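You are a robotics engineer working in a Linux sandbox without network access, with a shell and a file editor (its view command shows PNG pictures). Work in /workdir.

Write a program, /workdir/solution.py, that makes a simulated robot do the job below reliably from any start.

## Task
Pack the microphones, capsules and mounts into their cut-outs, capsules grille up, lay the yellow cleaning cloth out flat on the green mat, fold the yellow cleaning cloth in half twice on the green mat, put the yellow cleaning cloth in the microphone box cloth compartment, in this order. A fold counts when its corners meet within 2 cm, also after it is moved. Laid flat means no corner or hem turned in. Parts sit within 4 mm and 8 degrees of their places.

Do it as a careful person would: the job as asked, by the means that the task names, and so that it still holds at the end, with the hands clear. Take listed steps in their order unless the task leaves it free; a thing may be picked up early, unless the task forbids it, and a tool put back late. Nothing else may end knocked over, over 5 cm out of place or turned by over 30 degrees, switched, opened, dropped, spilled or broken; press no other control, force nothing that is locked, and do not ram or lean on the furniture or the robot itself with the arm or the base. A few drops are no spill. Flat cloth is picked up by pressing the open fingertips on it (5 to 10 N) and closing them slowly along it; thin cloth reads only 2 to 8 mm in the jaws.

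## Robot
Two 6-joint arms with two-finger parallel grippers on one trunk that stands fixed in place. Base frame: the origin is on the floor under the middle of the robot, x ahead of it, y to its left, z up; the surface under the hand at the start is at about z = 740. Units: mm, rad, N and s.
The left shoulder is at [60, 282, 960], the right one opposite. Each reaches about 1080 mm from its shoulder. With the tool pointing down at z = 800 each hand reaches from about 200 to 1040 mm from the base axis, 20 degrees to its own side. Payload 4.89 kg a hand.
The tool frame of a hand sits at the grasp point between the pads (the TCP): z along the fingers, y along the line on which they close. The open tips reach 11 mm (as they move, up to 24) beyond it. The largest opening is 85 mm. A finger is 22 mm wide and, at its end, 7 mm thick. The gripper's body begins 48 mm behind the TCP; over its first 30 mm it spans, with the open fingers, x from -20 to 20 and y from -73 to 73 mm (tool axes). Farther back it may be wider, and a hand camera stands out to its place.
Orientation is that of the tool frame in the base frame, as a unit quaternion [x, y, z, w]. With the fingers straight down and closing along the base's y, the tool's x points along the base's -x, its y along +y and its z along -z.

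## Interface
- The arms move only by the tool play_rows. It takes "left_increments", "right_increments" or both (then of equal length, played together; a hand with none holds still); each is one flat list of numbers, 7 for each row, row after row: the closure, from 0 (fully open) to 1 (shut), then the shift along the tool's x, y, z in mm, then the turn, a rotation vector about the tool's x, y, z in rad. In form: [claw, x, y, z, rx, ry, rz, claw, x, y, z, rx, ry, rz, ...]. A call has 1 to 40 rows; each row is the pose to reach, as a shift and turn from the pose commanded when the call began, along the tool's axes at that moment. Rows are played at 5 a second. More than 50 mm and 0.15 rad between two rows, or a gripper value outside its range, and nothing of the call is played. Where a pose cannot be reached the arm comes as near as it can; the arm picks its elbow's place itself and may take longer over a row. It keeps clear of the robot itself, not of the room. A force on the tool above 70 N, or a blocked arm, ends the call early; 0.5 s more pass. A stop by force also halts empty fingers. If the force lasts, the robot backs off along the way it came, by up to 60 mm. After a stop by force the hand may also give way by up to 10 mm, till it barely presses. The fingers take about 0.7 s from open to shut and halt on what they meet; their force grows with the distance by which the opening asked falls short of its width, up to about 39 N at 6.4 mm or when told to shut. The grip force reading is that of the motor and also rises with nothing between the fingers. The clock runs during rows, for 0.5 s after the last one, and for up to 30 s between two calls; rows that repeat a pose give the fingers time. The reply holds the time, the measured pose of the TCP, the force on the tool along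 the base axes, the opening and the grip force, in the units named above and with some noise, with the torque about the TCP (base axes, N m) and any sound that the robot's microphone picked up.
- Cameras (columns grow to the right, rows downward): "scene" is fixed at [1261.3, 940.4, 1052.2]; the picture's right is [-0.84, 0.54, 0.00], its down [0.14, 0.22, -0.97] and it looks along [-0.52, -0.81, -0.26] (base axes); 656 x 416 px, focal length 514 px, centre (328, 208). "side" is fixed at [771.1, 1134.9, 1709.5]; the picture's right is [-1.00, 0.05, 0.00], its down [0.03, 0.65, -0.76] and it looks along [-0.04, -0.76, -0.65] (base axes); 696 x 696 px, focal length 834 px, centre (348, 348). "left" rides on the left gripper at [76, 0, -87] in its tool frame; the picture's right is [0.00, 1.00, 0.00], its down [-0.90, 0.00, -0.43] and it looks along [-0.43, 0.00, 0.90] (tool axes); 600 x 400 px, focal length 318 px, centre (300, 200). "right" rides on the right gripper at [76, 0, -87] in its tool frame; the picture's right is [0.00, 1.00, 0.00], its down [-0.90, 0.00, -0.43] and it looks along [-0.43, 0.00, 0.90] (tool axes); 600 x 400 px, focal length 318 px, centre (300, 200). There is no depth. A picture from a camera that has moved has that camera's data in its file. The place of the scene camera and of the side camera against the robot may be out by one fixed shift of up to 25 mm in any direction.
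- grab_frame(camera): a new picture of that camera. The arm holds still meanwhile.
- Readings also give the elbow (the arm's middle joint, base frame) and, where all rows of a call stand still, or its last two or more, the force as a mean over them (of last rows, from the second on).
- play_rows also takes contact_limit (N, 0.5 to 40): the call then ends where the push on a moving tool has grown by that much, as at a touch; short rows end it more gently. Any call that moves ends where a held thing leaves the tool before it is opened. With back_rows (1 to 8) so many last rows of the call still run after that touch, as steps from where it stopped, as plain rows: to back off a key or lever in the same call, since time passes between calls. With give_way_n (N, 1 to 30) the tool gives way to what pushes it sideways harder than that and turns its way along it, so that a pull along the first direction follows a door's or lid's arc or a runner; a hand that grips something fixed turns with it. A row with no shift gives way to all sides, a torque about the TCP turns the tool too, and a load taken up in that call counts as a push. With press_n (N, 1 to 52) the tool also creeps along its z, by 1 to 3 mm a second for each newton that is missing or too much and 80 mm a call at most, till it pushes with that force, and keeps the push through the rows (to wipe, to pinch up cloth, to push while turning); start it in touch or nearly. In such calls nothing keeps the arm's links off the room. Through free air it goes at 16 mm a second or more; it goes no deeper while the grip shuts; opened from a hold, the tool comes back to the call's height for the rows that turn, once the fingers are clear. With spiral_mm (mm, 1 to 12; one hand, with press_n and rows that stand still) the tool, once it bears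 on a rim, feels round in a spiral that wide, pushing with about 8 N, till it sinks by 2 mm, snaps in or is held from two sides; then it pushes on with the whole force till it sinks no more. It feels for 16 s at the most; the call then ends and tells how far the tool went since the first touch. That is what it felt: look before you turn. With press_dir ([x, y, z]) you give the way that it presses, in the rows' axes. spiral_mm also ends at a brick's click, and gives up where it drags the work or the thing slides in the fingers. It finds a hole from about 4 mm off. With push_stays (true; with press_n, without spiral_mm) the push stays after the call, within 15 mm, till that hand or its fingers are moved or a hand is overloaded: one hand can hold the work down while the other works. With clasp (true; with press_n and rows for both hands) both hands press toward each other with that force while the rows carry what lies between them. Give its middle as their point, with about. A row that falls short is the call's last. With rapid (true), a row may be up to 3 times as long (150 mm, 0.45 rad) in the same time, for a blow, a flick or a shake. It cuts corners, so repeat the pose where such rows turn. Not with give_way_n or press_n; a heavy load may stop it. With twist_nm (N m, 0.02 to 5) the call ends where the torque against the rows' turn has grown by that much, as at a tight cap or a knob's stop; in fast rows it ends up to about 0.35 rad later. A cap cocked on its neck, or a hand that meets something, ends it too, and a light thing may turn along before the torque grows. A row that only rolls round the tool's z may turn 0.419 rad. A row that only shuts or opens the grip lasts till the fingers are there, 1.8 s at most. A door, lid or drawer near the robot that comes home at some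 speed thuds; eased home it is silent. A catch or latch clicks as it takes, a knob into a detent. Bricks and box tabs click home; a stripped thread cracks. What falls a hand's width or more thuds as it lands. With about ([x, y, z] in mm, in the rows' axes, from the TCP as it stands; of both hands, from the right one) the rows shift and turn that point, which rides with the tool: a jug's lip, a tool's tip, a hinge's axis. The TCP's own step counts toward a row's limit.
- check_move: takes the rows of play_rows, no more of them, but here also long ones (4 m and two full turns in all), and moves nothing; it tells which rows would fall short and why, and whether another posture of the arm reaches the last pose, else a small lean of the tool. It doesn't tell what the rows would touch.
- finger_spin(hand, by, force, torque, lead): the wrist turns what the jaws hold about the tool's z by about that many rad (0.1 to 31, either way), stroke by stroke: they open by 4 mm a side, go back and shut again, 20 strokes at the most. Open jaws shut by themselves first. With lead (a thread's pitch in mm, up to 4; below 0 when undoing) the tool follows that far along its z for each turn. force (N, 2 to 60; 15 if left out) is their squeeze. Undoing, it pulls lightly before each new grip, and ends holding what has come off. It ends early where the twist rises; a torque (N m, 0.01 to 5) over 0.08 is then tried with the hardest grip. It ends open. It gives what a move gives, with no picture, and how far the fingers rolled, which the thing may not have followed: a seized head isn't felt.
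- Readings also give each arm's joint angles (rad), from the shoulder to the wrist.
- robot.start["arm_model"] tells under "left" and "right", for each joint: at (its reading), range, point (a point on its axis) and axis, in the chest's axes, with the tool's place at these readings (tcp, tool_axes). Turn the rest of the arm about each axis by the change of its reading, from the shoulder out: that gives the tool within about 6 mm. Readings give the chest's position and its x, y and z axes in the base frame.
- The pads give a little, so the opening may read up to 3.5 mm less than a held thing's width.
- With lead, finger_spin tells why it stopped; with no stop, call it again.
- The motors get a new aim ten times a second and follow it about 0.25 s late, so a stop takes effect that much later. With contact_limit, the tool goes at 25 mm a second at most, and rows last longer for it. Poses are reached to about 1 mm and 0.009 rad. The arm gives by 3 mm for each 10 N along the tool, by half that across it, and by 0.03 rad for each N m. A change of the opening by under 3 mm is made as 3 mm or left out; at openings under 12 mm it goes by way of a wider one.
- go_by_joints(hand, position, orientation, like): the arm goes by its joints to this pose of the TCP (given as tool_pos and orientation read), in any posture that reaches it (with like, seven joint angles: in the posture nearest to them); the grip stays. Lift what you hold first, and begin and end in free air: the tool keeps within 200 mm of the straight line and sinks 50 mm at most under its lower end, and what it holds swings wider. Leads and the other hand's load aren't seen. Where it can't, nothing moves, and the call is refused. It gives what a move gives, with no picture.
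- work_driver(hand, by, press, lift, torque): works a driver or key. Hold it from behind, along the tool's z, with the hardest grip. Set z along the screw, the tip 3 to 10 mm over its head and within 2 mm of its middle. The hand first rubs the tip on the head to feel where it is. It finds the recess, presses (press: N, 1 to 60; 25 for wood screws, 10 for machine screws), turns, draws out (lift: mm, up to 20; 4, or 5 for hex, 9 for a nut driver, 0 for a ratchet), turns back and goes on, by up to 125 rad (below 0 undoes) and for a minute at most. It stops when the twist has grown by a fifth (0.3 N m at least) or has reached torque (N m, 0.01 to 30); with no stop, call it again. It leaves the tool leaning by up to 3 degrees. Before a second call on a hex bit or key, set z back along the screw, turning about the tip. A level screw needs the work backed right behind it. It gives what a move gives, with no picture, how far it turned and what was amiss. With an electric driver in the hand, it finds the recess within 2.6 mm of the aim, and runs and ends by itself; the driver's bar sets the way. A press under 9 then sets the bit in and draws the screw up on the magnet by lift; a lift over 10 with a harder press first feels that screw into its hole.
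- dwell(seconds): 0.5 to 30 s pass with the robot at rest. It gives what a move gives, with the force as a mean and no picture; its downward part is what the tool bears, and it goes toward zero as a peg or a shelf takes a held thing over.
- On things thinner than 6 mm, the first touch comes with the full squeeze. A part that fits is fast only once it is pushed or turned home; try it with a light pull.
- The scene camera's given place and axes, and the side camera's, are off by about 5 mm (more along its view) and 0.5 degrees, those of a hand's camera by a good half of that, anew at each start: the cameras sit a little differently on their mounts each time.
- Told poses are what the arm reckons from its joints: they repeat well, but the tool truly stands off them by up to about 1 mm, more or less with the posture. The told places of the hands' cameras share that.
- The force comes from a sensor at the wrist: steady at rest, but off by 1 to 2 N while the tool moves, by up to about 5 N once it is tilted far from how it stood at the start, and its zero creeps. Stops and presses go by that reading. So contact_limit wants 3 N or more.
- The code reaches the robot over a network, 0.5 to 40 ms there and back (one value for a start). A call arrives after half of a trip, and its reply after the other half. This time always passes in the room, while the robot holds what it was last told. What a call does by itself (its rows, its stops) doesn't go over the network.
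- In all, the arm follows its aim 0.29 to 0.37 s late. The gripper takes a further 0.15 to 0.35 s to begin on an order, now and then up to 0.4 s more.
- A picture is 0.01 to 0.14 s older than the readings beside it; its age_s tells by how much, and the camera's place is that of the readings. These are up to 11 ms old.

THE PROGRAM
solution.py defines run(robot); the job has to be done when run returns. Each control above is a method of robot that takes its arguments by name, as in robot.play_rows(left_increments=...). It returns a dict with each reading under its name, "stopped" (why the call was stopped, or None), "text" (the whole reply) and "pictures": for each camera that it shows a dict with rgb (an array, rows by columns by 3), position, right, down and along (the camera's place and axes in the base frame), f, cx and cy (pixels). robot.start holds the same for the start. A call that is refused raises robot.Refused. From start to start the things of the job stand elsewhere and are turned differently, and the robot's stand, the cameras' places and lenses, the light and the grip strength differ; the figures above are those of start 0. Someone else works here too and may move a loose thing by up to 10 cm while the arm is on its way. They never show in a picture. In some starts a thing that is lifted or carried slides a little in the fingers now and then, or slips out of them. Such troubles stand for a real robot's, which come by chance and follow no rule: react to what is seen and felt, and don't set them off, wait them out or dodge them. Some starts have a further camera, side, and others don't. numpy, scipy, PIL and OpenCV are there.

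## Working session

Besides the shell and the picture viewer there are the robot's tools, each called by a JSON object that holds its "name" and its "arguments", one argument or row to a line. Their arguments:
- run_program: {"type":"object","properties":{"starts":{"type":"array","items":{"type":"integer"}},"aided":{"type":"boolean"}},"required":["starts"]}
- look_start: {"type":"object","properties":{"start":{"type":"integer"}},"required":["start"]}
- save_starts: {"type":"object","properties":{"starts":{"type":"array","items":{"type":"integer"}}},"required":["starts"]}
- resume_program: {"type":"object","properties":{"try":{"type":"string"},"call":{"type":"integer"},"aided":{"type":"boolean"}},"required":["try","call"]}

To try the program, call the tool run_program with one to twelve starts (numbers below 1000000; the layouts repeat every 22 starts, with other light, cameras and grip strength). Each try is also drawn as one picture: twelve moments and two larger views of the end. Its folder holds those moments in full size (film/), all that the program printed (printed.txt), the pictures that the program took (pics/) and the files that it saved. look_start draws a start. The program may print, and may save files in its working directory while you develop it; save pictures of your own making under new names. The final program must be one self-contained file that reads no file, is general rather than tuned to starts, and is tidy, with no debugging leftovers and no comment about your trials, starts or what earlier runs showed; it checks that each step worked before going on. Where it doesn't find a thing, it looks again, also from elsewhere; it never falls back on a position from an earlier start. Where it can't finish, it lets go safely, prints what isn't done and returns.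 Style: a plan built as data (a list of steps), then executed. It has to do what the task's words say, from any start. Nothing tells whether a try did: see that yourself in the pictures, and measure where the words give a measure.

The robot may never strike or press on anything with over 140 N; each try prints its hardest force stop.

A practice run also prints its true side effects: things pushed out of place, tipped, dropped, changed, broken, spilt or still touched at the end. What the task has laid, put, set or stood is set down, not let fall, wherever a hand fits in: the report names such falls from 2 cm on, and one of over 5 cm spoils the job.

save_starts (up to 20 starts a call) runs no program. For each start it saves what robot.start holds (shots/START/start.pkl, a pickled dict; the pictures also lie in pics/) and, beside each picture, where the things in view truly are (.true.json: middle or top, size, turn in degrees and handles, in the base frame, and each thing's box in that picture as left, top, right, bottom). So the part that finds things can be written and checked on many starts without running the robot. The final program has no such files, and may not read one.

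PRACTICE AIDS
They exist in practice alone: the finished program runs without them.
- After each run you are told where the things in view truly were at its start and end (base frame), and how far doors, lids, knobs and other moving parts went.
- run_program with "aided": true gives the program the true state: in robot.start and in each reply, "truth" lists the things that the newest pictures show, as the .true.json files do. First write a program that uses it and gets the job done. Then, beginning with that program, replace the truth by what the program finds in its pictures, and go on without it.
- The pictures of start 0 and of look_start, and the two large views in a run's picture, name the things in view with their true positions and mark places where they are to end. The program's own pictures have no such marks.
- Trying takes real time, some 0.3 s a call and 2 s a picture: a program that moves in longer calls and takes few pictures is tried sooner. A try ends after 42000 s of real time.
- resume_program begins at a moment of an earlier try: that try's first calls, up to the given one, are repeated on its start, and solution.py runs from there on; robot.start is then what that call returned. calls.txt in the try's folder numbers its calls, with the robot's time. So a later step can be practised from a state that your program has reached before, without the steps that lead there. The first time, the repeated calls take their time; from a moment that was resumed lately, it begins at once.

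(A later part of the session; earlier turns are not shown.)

View /workdir/v/a.jpg

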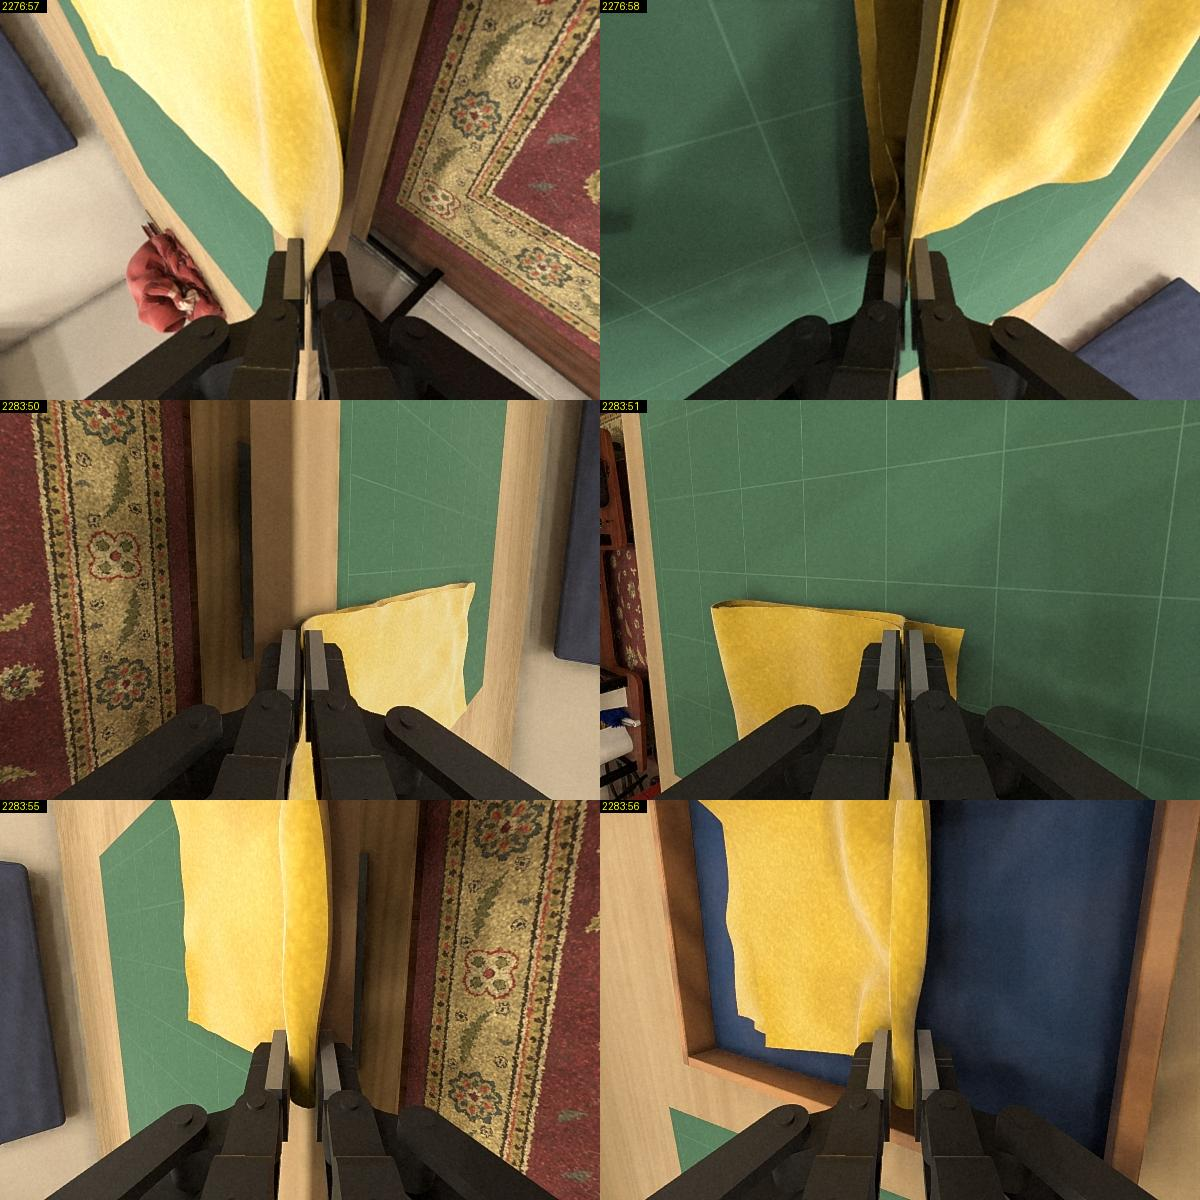

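```bash
cd /workdir; ls; wc -l fin/*; cat build.sh
```

```text
build.sh
coll.pkl
cyc.py
dv.py
exp1.py
exp10.py
exp11.py
exp12.py
exp13.py
exp14.py
exp15.py
exp16.py
exp17.py
exp18.py
exp19.py
exp2.py
exp20.py
exp21.py
exp22.py
exp3.py
exp4.py
exp5.py
exp6.py
exp7.py
exp8.py
exp9.py
exph.py
exphead.py
fake.py
fake2.py
fake3.py
fake4.py
fake5.py
fake6.py
fake7.py
fake8.py
fin
lastpics.py
lay.py
mk.sh
mont.py
old
parked.pkl
pics
reach.py
runs
shots
show.py
solution.py
src
st.py
start0
t1.py
t10.py
t11.py
t12.py
t13.py
t14.py
t15.py
t16.py
t17.py
t18.py
t19.py
t2.py
t20.py
t21.py
t3.py
t4.py
t5.py
t6.py
t7.py
t8.py
t9.py
tools_summary.py
u1.py
u10.py
u11.py
u12.py
u13.py
u14.py
u15.py
u16.py
u17.py
u18.py
u19.py
u2.py
u20.py
u21.py
u22.py
u23.py
u24.py
u25.py
u26.py
u27.py
u28.py
u29.py
u3.py
u4.py
u5.py
u6.py
u7.py
u8.py
u9.py
v
var.sh
wall.py
x1.py
x2.py
x3.py
x4.py
xh.py
y1.py
y2.py
y3.py
y4.py
   233 fin/a_motion.py
   190 fin/b_vision.py
   238 fin/c_kit.py
   141 fin/d_cloth.py
    68 fin/dev.py
   181 fin/e_scene.py
   353 fin/f_pack.py
   218 fin/g_hands.py
   193 fin/h_flatten.py
   230 fin/i_fold.py
    59 fin/j_plan.py
  2104 total
#!/bin/bash
cd /workdir; mode=$1; shift
if [ $mode = final ]; then cat fin/[a-j]_*.py | grep -vE '^\s*log\(' > solution.py; else cat fin/[a-j]_*.py fin/dev.py "$@" > solution.py; fi
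python3 -c "import ast;ast.parse(open('/workdir/solution.py').read())"
```

```bash
cd /workdir; cat fin/a_motion.py fin/g_hands.py
```

```text
"""Packs a microphone kit, then lays out, folds and stows its cleaning cloth, guided by the hands' cameras."""
import itertools
from collections import namedtuple
from functools import partial

import cv2
import numpy as np
from scipy import ndimage, optimize
from scipy.spatial.transform import Rotation

HANDS = ("left", "right")
UP = np.array([0.0, 0.0, 1.0])
TIP = 24.0            # the shut fingertips end this far beyond the TCP
FULL_OPEN = 85.0
TABLE = 740.0
CAMERA = np.array([76.0, 0.0, -87.0 - TIP])       # from the fingertips, in the tool's axes


class Halt(Exception):
    """A step cannot go on."""


# ---------------------------------------------------------------- geometry and motion

def other_than(hand):
    return HANDS[hand == HANDS[0]]


def unit(v):
    return np.asarray(v, float) / max(np.linalg.norm(v), 1e-9)


def heading(angle):
    return np.array([np.cos(angle), np.sin(angle), 0.0])


def angle_of(v):
    return float(np.arctan2(v[1], v[0]))


def wrap(angle, period=2 * np.pi):
    return (angle + period / 2) % period - period / 2


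def at(point, z):
    return np.array([point[0], point[1], z], float)


def turn(vector):
    return Rotation.from_rotvec(vector).as_matrix()


def tool_down(yaw, lean=0.0):
    """Tool axes with the camera looking toward `yaw`, the fingers leaning that way by `lean`."""
    return turn(UP * yaw) @ turn([0.0, -lean, 0.0]) @ np.diag([-1.0, 1.0, -1.0])


class Arm:
    """Geometry of one arm and the pose and opening that it was last told."""
    UPPER_ARM, FOREARM = 425.0, 392.0
    LONGEST, SHORTEST, ROLL = 806.0, 170.0, 2.9

    def __init__(self, name, start):
        self.name = name
        points = np.array(start["arm_model"][name]["point"], float)
        self.base = points[0] + np.array(start["chest position"], float)
        self.offset = 135.0 * np.sign(points[0][1])
        self.opening = min(start[name + "_opening"], FULL_OPEN)
        self.sync(start)

    def sync(self, reply):
        self.axes = Rotation.from_quat(reply[self.name + "_orientation"]).as_matrix()
        self.tip = np.array(reply[self.name + "_tool_pos"], float) + TIP * self.axes[:, 2]

    def bearing(self, point):
        return angle_of(point - self.base)

    def wrist(self, tip, axes):
        """The way that the arm points, the way of the wrist's link, and the wrist's place from the shoulder."""
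        last = tip - (242.0 + TIP) * axes[:, 2] - self.base
        radius = max(np.hypot(last[0], last[1]), abs(self.offset))
        ahead = heading(angle_of(last) + np.arcsin(self.offset / radius))
        link = unit(np.cross(axes[:, 2], np.cross(UP, ahead)))
        return ahead, link, last - 100.0 * link

    def posture(self, tip, axes):
        """Distance from the shoulder to the wrist, and the roll of the last joint."""
        ahead, link, wrist = self.wrist(tip, axes)
        span = np.hypot(wrist @ ahead, wrist[2])
        return (span if wrist @ ahead > 0 else 0.0), np.arctan2(-link @ axes[:, 1], -link @ axes[:, 0])

    def reaches(self, tip, axes, margin=0.0):
        span, roll = self.posture(tip, axes)
        return self.SHORTEST + margin <= span <= self.LONGEST - margin and abs(roll) <= self.ROLL

    def stretched(self, tip, axes):
        """The axes, leaned along the arm by as little as brings the tip within reach."""
        span = self.posture(tip, axes)[0]
        if self.SHORTEST <= span <= self.LONGEST:
            return axes
        hinge = np.cross(heading(self.bearing(tip)), UP) * (1.0 if span > self.LONGEST else -1.0)
        best, least = axes, np.inf
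        for lean in np.arange(0.01, 1.0, 0.01):
            leaned = turn(hinge * lean) @ axes
            if leaned[2, 2] > -0.55:
                break
            span = self.posture(tip, leaned)[0]
            miss = max(span - self.LONGEST, self.SHORTEST - span)
            if miss < least:
                best, least = leaned, miss
            if miss <= 0:
                break
        return best

    def upright(self, point, yaw, wish=0.0, most=0.5):
        """The lean about the closing line, as near to the wish as may be, that reaches down to this point; or None."""
        for lean in sorted(np.arange(-most, most + 0.01, 0.02), key=lambda lean: abs(lean - wish)):
            if all(self.reaches(point + UP * rise, tool_down(yaw, lean), 3.0) for rise in (0, 30)):
                return lean
        return None

    def body(self, tip, axes, opening):
        """Balls (x, y, z, radius) that stand for the hand with its camera and the arm, with the room that the robot keeps round it."""
        half = opening / 2
        fingers = [(half + 4, -12, 13), (half + 10, -40, 16), (18 + 0.9 * half, -55, 20), (45 + 0.24 * half, -88, 22)]
        hand = np.array([(0, sign * y, z, radius) for y, z, radius in fingers for sign in (-1, 1)] + [
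            (0, 0, -95, 32), (0, 0, -135, 42), (-45, 0, -110, 22), (*CAMERA, 24), (0, 0, -180, 45), (0, 0, -266, 55)], float)
        hand[:, :3] = tip + hand[:, :3] @ axes.T
        ahead, _, wrist = self.wrist(tip, axes)
        end = ahead * (wrist @ ahead) + UP * wrist[2]
        span = np.clip(np.linalg.norm(end), self.SHORTEST, self.LONGEST)
        rise = np.arctan2(end[2], end @ ahead) + np.arccos(
            (self.UPPER_ARM ** 2 + span ** 2 - self.FOREARM ** 2) / (2 * self.UPPER_ARM * span))
        elbow = self.UPPER_ARM * (np.cos(rise) * ahead + np.sin(rise) * UP)
        inward = np.cross(ahead, UP) * self.offset
        links = [(np.r_[[wrist, (wrist + end) / 2], np.linspace(end, elbow, 7)], 52.0),
                 (np.r_[[elbow + inward / 2], inward + np.linspace(elbow, 0 * elbow, 7)], 90.0)]
        return np.concatenate([hand] + [np.c_[self.base + points, np.full(len(points), radius)] for points, radius in links])

    def spelled(self, tip, axes):
        """A pose as tip, lean and yaw; between two of them the roll goes the way round that the last joint allows."""
        lean = unit(np.cross(-UP, axes[:, 2])) * np.arccos(np.clip(-axes[2, 2], -1.0, 1.0))
        free = self.bearing(tip) + wrap(self.posture(tip, axes)[1])
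        return np.r_[tip, lean, free + wrap(angle_of(-(turn(-lean) @ axes)[:, 0]) - free)]


class Rig:
    """Moves the fingertips of one or both hands through waypoints in the base frame."""

    def __init__(self, robot):
        self.robot = robot
        self.reply = robot.start
        self.arms = {name: Arm(name, robot.start) for name in HANDS}

    def read(self, hand, what):
        return self.reply[f"{hand}_{what}"]

    def gap(self, rows):
        """The least distance between the arms in these rows; a hand without rows stands still."""
        one, other = (np.array([arm.body(*pose) for pose in rows.get(hand, [(arm.tip, arm.axes, arm.opening)])])
                      for hand, arm in self.arms.items())
        one, other = one[:, :, None], other[:, None]
        return (np.linalg.norm(one[..., :3] - other[..., :3], axis=-1) - one[..., 3] - other[..., 3]).min()

    def rows(self, ways, step):
        """Rows (tip, axes, opening) for each hand; the hands pass their waypoints together."""
        last = {hand: (self.arms[hand].tip, self.arms[hand].axes, self.arms[hand].opening) for hand in ways}
        rows = {hand: [last[hand]] for hand in ways}
        for index in range(max(map(len, ways.values()))):
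            ends = {}
            for hand, way in ways.items():
                given = tuple(way[min(index, len(way) - 1)]) + (None, None)
                goal = tuple(old if new is None else new for old, new in zip(last[hand], given))
                ends[hand] = [np.r_[self.arms[hand].spelled(*pose[:2]), pose[2]] for pose in (last[hand], goal)]
                last[hand] = goal
            count = max(max(np.linalg.norm((end - start)[:3]) / step, np.linalg.norm((end - start)[3:7]) / 0.14, 1.0)
                        for start, end in ends.values())
            for share in np.linspace(0.0, 1.0, int(np.ceil(count - 1e-6)) + 1)[1:]:
                goals = {}
                for hand, (start, end) in ends.items():
                    mix = start + share * (end - start)
                    goals[hand] = mix[:3], self.arms[hand].stretched(mix[:3], turn(mix[3:6]) @ tool_down(mix[6])), mix[7]
                self.extend(rows, goals)
        return {hand: own[1:] for hand, own in rows.items()}

    @staticmethod
    def extend(rows, goals):
        """Adds each hand's goal to its rows, in as many steps as the robot needs."""
        starts = {hand: rows[hand][-1] for hand in goals}
        spins = {hand: Rotation.from_matrix(goals[hand][1] @ starts[hand][1].T).as_rotvec() for hand in goals}
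        count = int(max(max((np.linalg.norm(goals[hand][0] - starts[hand][0]) + TIP * np.linalg.norm(spin)) / 49.5,
                            np.linalg.norm(spin) / 0.148) for hand, spin in spins.items())) + 1
        for share in np.arange(1, count + 1) / count:
            for hand, (tip, axes, opening) in starts.items():
                rows[hand].append((tip + share * (goals[hand][0] - tip), turn(share * spins[hand]) @ axes,
                                   opening + share * (goals[hand][2] - opening)))

    def play(self, rows, **options):
        """Plays the rows and returns why they were stopped, or None."""
        for first in range(0, max(map(len, rows.values())), 40):
            increments = {}
            for hand, own in rows.items():
                arm, flat = self.arms[hand], []
                for tip, axes, opening in own[first:first + 40]:
                    flat.append(np.clip(1.0 - opening / FULL_OPEN, 0.0, 1.0))
                    flat.extend(arm.axes.T @ (tip - arm.tip - TIP * (axes[:, 2] - arm.axes[:, 2])))
                    flat.extend(Rotation.from_matrix(arm.axes.T @ axes).as_rotvec())
                increments[hand + "_increments"] = [float(value) for value in flat]
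            self.reply = self.robot.play_rows(**increments, **options)
            stopped = self.reply["stopped"]
            for hand, own in rows.items():
                arm = self.arms[hand]
                arm.tip, arm.axes, arm.opening = own[first:first + 40][-1]
                miss = np.linalg.norm(arm.tip - TIP * arm.axes[:, 2] - self.read(hand, "tool_pos"))
                if miss > 15.0 and not stopped:
                    stopped = f"the {hand} hand fell short"
            if stopped or "press_n" in options:
                for hand in rows:
                    self.arms[hand].sync(self.reply)
            if stopped:
                return stopped
        return None

    def move(self, step=45.0, hold=0, options=None, **ways):
        """ways: for each hand a list of (tip, axes, opening); None keeps what was before."""
        rows = self.rows(ways, step)
        if self.gap(rows) < min(-6.0, self.gap({}) - 3.0):
            log("MEET", round(self.gap(rows)), round(self.gap({})))
            return "the arms would meet"
        return self.play({hand: own + own[-1:] * hold for hand, own in rows.items()}, **(options or {}))

    def picture(self, camera):
        return self.robot.grab_frame(camera=camera)["pictures"][camera]


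# ---------------------------------------------------------------- pinching and carrying the cloth

LAYER = 2.0                       # the cloth's thickness
RIGHT_HEM = -180.0                # the mat's y at which the cloth's right side is to lie
GATHERED = 8.0                    # the opening down to which the fingers close under a press
FIRM = 12.0                       # the least grip force of fingers that are truly shut

Hold = namedtuple("Hold", "spot line width cost", defaults=[0.0])       # a pinch; its closing line points to the outer finger
Grip = namedtuple("Grip", "hold tip axes twist last_axes")


def shortening(opening):
    """By how much the open fingers are shorter than the shut ones."""
    return 56.7 - np.sqrt(57.0 ** 2 - (opening / 2 - 6.0) ** 2)


def edge_drop(axes, opening=0.0):
    """How far the lowest edge of the fingers lies under the point between their tips."""
    return 11 * abs(axes[2, 0]) + (7 + opening / 2) * abs(axes[2, 1]) - shortening(opening)


def tilted(axes, toward, angle):
    """The axes with the hand's body tipped toward this direction."""
    return turn(np.cross(UP, toward) * angle) @ axes


def descent(end, way, length, run_up):
    """Points along which a hanging cloth is drawn down, so that its lower edge is swept back and it lies without slack."""
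    return [end - way * back + UP * up for back, up in ((length + run_up, length + 12), (length - 25, length - 38), (30, 24), (0, 0))]


def arcs(starts, goals, twist):
    """For each hand (point, turn made) on the way to its goal, while the pair turns about its middle."""
    first, last = (np.mean(list(points.values()), 0) for points in (starts, goals))
    shares = np.linspace(0.0, 1.0, 2 + int(abs(twist) / 0.3) * (len(starts) - 1))[:-1]
    return {hand: [((1 - share) * (first + turn(UP * share * twist) @ (starts[hand] - first))
                    + share * (last + turn(UP * (share - 1) * twist) @ (goals[hand] - last)), turn(UP * share * twist))
                   for share in shares] for hand in starts}


class ClothHands:
    """Pinches the cloth, carries it and lets it go, with one hand or both."""

    def __init__(self, scene):
        self.scene, self.rig, self.arms = scene, scene.rig, scene.arms

    def mat_axis(self, quarters=0):
        return heading(self.scene.mat[2] + quarters * np.pi / 2)

    def front(self):
        """The mat's x at which the cloth's near side is to lie."""
        return next((x for x in np.arange(-166, -110, 8.0)
                     if self.arms["left"].reaches(self.scene.on_mat(x + 38, 60), tool_down(0), 40)), -110.0)

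    def may_pinch(self, spot):
        box = self.scene.box
        return (clearance(spot, box, BOX_HALF) > 30 and within(self.scene.mat, spot)[0] > self.scene.edge + 24
                or clearance(spot, compartment_of(box), COMPARTMENT_HALF) < -40)

    def run_up(self, ends, way, length):
        """The longest run-up for a descent that the hands can reach."""
        for run_up in (75, 60, 45, 35, 25):
            starts = {hand: descent(end, way, length, run_up)[0] + 15 * heading(self.arms[hand].bearing(end)) for hand, end in ends.items()}
            if all(self.arms[hand].reaches(start, self.arms[hand].stretched(start, tool_down(0.0))) for hand, start in starts.items()):
                return run_up
        return 15

    def options(self, hand, holds, twist, swing, course, dodges):
        """The ways in which this hand can take the cloth and bring it along, as (cost, grip, poses)."""
        arm = self.arms[hand]
        for hold, side, dodge in itertools.product(holds, (np.pi / 2, -np.pi / 2), dodges):
            yaw, spot = hold.line + side, at(hold.spot, TABLE + level_at(self.scene.box, hold.spot))
            lean = arm.upright(spot, yaw, dodge)
            if lean is None or not self.may_pinch(spot):
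                continue
            axes = tool_down(yaw, lean)
            last_axes = tool_down(yaw + twist, arm.upright(course[-1], yaw + twist, dodge, 0.36) or dodge)
            tip = spot + heading(yaw) * np.clip(60 * lean, -8, 8) + UP * edge_drop(axes, hold.width)
            carried = [(point, made @ axes) for point, made in swing] + [(point, last_axes) for point in course]
            poses = [(tip, axes, hold.width), (tip - heading(hold.line) * hold.width / 2, axes, 0.0)]
            poses += [(point, arm.stretched(point, attitude), 0.0) for point, attitude in carried]
            rolls = np.array([arm.posture(*pose[:2])[1] for pose in poses])
            if all(arm.reaches(*pose[:2]) for pose in poses[:1] + poses[2:]) and (len(dodges) == 1 or abs(np.diff(rolls)).max() < 2.0):
                cost = hold.cost + 1.5 * abs(lean) + np.hypot(*poses[-1][1][2, :2]) + 0.05 * abs(rolls).max() + 0.2 * np.ptp(rolls)
                yield cost, Grip(hold, tip, axes, twist, last_axes), poses

    def plan(self, holds, twist, courses):
        """The best grips out of each hand's holds with which the cloth can be turned so far and follow the courses; or None."""
        swings = arcs({hand: own[0].spot + UP * 90 for hand, own in holds.items()}, {hand: own[0] for hand, own in courses.items()}, twist)
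        dodges = (0.0,) if len(holds) == 1 else (0.0, 0.15, -0.15, 0.3, -0.3, 0.45, -0.45)
        options = [list(self.options(hand, own, twist, swings[hand], courses[hand], dodges)) for hand, own in holds.items()]
        for choice in sorted(itertools.product(*options), key=lambda choice: sum(option[0] for option in choice)):
            grips, poses = ({hand: option[index] for hand, option in zip(holds, choice)} for index in (1, 2))
            if len(holds) == 1 or (self.rig.gap({hand: own[:2] for hand, own in poses.items()}) > 4 and self.rig.gap(poses) > 4
                                   and self.rig.gap(self.rig.rows(self.approach(grips, 1), 45.0)) > 4):
                return grips
        return None

    def approach(self, grips, layers):
        """The ways of the open fingertips to just over the cloth."""
        ways = {}
        for hand, grip in grips.items():
            now, tip = self.arms[hand].tip, grip.tip + UP * (LAYER * layers + 1)
            ways[hand] = [(tip + UP * rise, grip.axes, grip.hold.width) for rise in (70, 28, 9, 0)]
            ways[hand] = ways[hand][2:] if np.linalg.norm(now - tip) < 25 else [(at(now, max(now[2], TABLE + 60)),)] + ways[hand]
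        return ways

    def holds(self, hand, least=0.25):
        return self.arms[hand].opening == 0 and self.rig.read(hand, "opening") > least and self.rig.read(hand, "grip_force") > 1.5

    def shut(self, hands):
        """Shuts the fingers in a move of its own; those that halt without force are eased and shut again."""
        for attempt in range(3):
            if attempt:
                self.rig.move(**{hand: [(None, None, max(GATHERED, self.rig.read(hand, "opening") + 4))] for hand in hands})
            self.rig.move(**{hand: [(None, None, 0.0)] for hand in hands})
            hands = [hand for hand in hands if self.rig.read(hand, "grip_force") < FIRM]
            if not hands:
                return

    def pinch(self, grips, layers=1, slide=1.0, least=0.25):
        """Presses the open fingertips on the cloth and shuts them; with `slide` the inner finger keeps its place."""
        rig, missing = self.rig, grips
        for attempt in range(3):
            if rig.move(**self.approach(missing, layers)):
                break
            rows = {}
            for hand, (hold, _, axes, *_) in missing.items():
                out = axes[:, 1] * np.sign(axes[:, 1] @ heading(hold.line))
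                closing = list(np.linspace(hold.width, GATHERED, 6)) + [GATHERED]
                rows[hand] = [(self.arms[hand].tip - slide * out * (hold.width - opening) / 2, axes, opening)
                              for opening in [hold.width] * 4 + closing]
            rig.play(rows, press_n=8 + attempt)
            self.shut(missing)
            rig.move(step=8, hold=1, **{hand: [(self.arms[hand].tip + UP * 14,)] for hand in missing})
            log("PINCH", attempt, layers, {hand: (rig.read(hand, "opening"), rig.read(hand, "grip_force"), round(57 * np.hypot(*grips[hand].axes[2, :2]))) for hand in missing})
            for hand in missing:
                self.arms[hand].sync(rig.reply)
            missing = {hand: grip._replace(hold=grip.hold._replace(width=grip.hold.width + 4),
                                           tip=grip.tip - 4 * slide * heading(grip.hold.line))
                       for hand, grip in missing.items() if not self.holds(hand, least)}
            if not missing:
                return True
            rig.move(**{hand: [(None, None, 36.0)] for hand in missing})
        self.set_down()
        return False

    def low(self, hand, point, axes, opening=0.0):
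        """The pose in which the lowest edge of the fingers is as high as this point."""
        axes = self.arms[hand].stretched(point, axes)
        return point + UP * edge_drop(axes, opening), axes, opening

    def raised(self, hand):
        tip = self.arms[hand].tip
        return (at(tip, max(tip[2], TABLE + 100)),)

    def follow(self, ways, step):
        """Moves the pinched cloth along the ways; if it is lost, sets down what is left."""
        stopped = self.rig.move(step=step, hold=1, **ways)
        if stopped or not all(map(self.holds, ways)):
            log("LOST", stopped, [self.rig.read(hand, "opening") for hand in ways])
            self.set_down()
            return False
        return True

    def hoist(self, grips, goals, height, step):
        """Lifts the cloth straight up to this height and swings it to the goals."""
        twist = next(iter(grips.values())).twist
        swings = arcs({hand: at(self.arms[hand].tip, TABLE + height) for hand in grips}, goals, twist)
        return self.follow({hand: [(point, made @ grip.axes) for point, made in swings[hand]] + [(goals[hand], grip.last_axes)]
                            for hand, grip in grips.items()}, step)

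    def carry(self, grips, courses, step):
        return self.follow({hand: [self.low(hand, point, grips[hand].last_axes) for point in course]
                            for hand, course in courses.items()}, step)

    def sweep(self, grips, ends, length):
        """Lets go, and brushes the pinched ridge down and outward with the inner finger."""
        ways = {}
        for hand, grip in grips.items():
            out = heading(grip.hold.line + grip.twist)
            ways[hand] = [self.low(hand, ends[hand] + out * share * length, grip.last_axes, 16.0)
                          for share in (0, 0, 0, 0, 0.15, 0.3, 0.5, 0.75, 1)]
            ways[hand] += [(ways[hand][-1][0] + UP * rise,) for rise in (10, 35, 75)]
        if self.rig.move(**ways):
            self.set_down()

    def unpinch(self, grips):
        """Opens under a light press, the inner finger at rest, so that the outer one draws the pinched ridge flat."""
        rows = {}
        for hand, grip in grips.items():
            arm, out, wide = self.arms[hand], heading(grip.hold.line + grip.twist), grip.hold.width + 24
            rows[hand] = [(arm.tip + out * opening / 2 + UP * (edge_drop(arm.axes, opening) - edge_drop(arm.axes)), arm.axes, opening)
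                          for opening in [0, 0, 0, 6, 12, 12, *np.arange(18, wide, 6), wide, wide]]
        self.rig.play(rows, press_n=4)
        self.rig.move(step=20, **{hand: [(self.arms[hand].tip + UP * 10,), (self.arms[hand].tip + UP * 70,)] for hand in grips})

    def set_down(self):
        """Lets go and lifts the hands clear; a cloth that hangs from them is first drawn down on the mat."""
        scene, rig = self.scene, self.rig
        depths = {hand: within(scene.mat, arm.tip)[0] - scene.edge for hand, arm in self.arms.items() if self.holds(hand)}
        holder = next((hand for hand, depth in depths.items() if depth < 44 or self.arms[hand].tip[2] > TABLE + 60), None)
        if holder and min(depths.values()) < 150:
            inward = (150 - min(depths.values())) * self.mat_axis()
            rig.move(step=25, **{hand: [self.raised(hand), (self.raised(hand)[0] + inward,)] for hand in HANDS})
        free = [hand for hand in HANDS if hand != holder]
        rig.move(**{hand: [(None, None, max(self.arms[hand].opening, 30.0))] for hand in free})
        rig.move(**{hand: [self.raised(hand)] for hand in free})
        if holder:
            arm, end = self.arms[holder], scene.on_mat(self.front() + 60, RIGHT_HEM + 45, LAYER + 4)
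            scene.travel(holder, at(arm.tip, TABLE + 380), arm.axes, 0.0)
            if rig.move(step=35, **{holder: [self.low(holder, point, arm.axes) for point in descent(end, -self.mat_axis(), 280, 20)]}):
                rig.move(step=5, options={"contact_limit": 5}, **{holder: [(at(arm.tip, TABLE + 30),)]})
            rig.move(**{holder: [(None, None, 30.0)]})
            rig.move(**{holder: [self.raised(holder)]})
            scene.cloth = scene.on_mat(0, -120)
```

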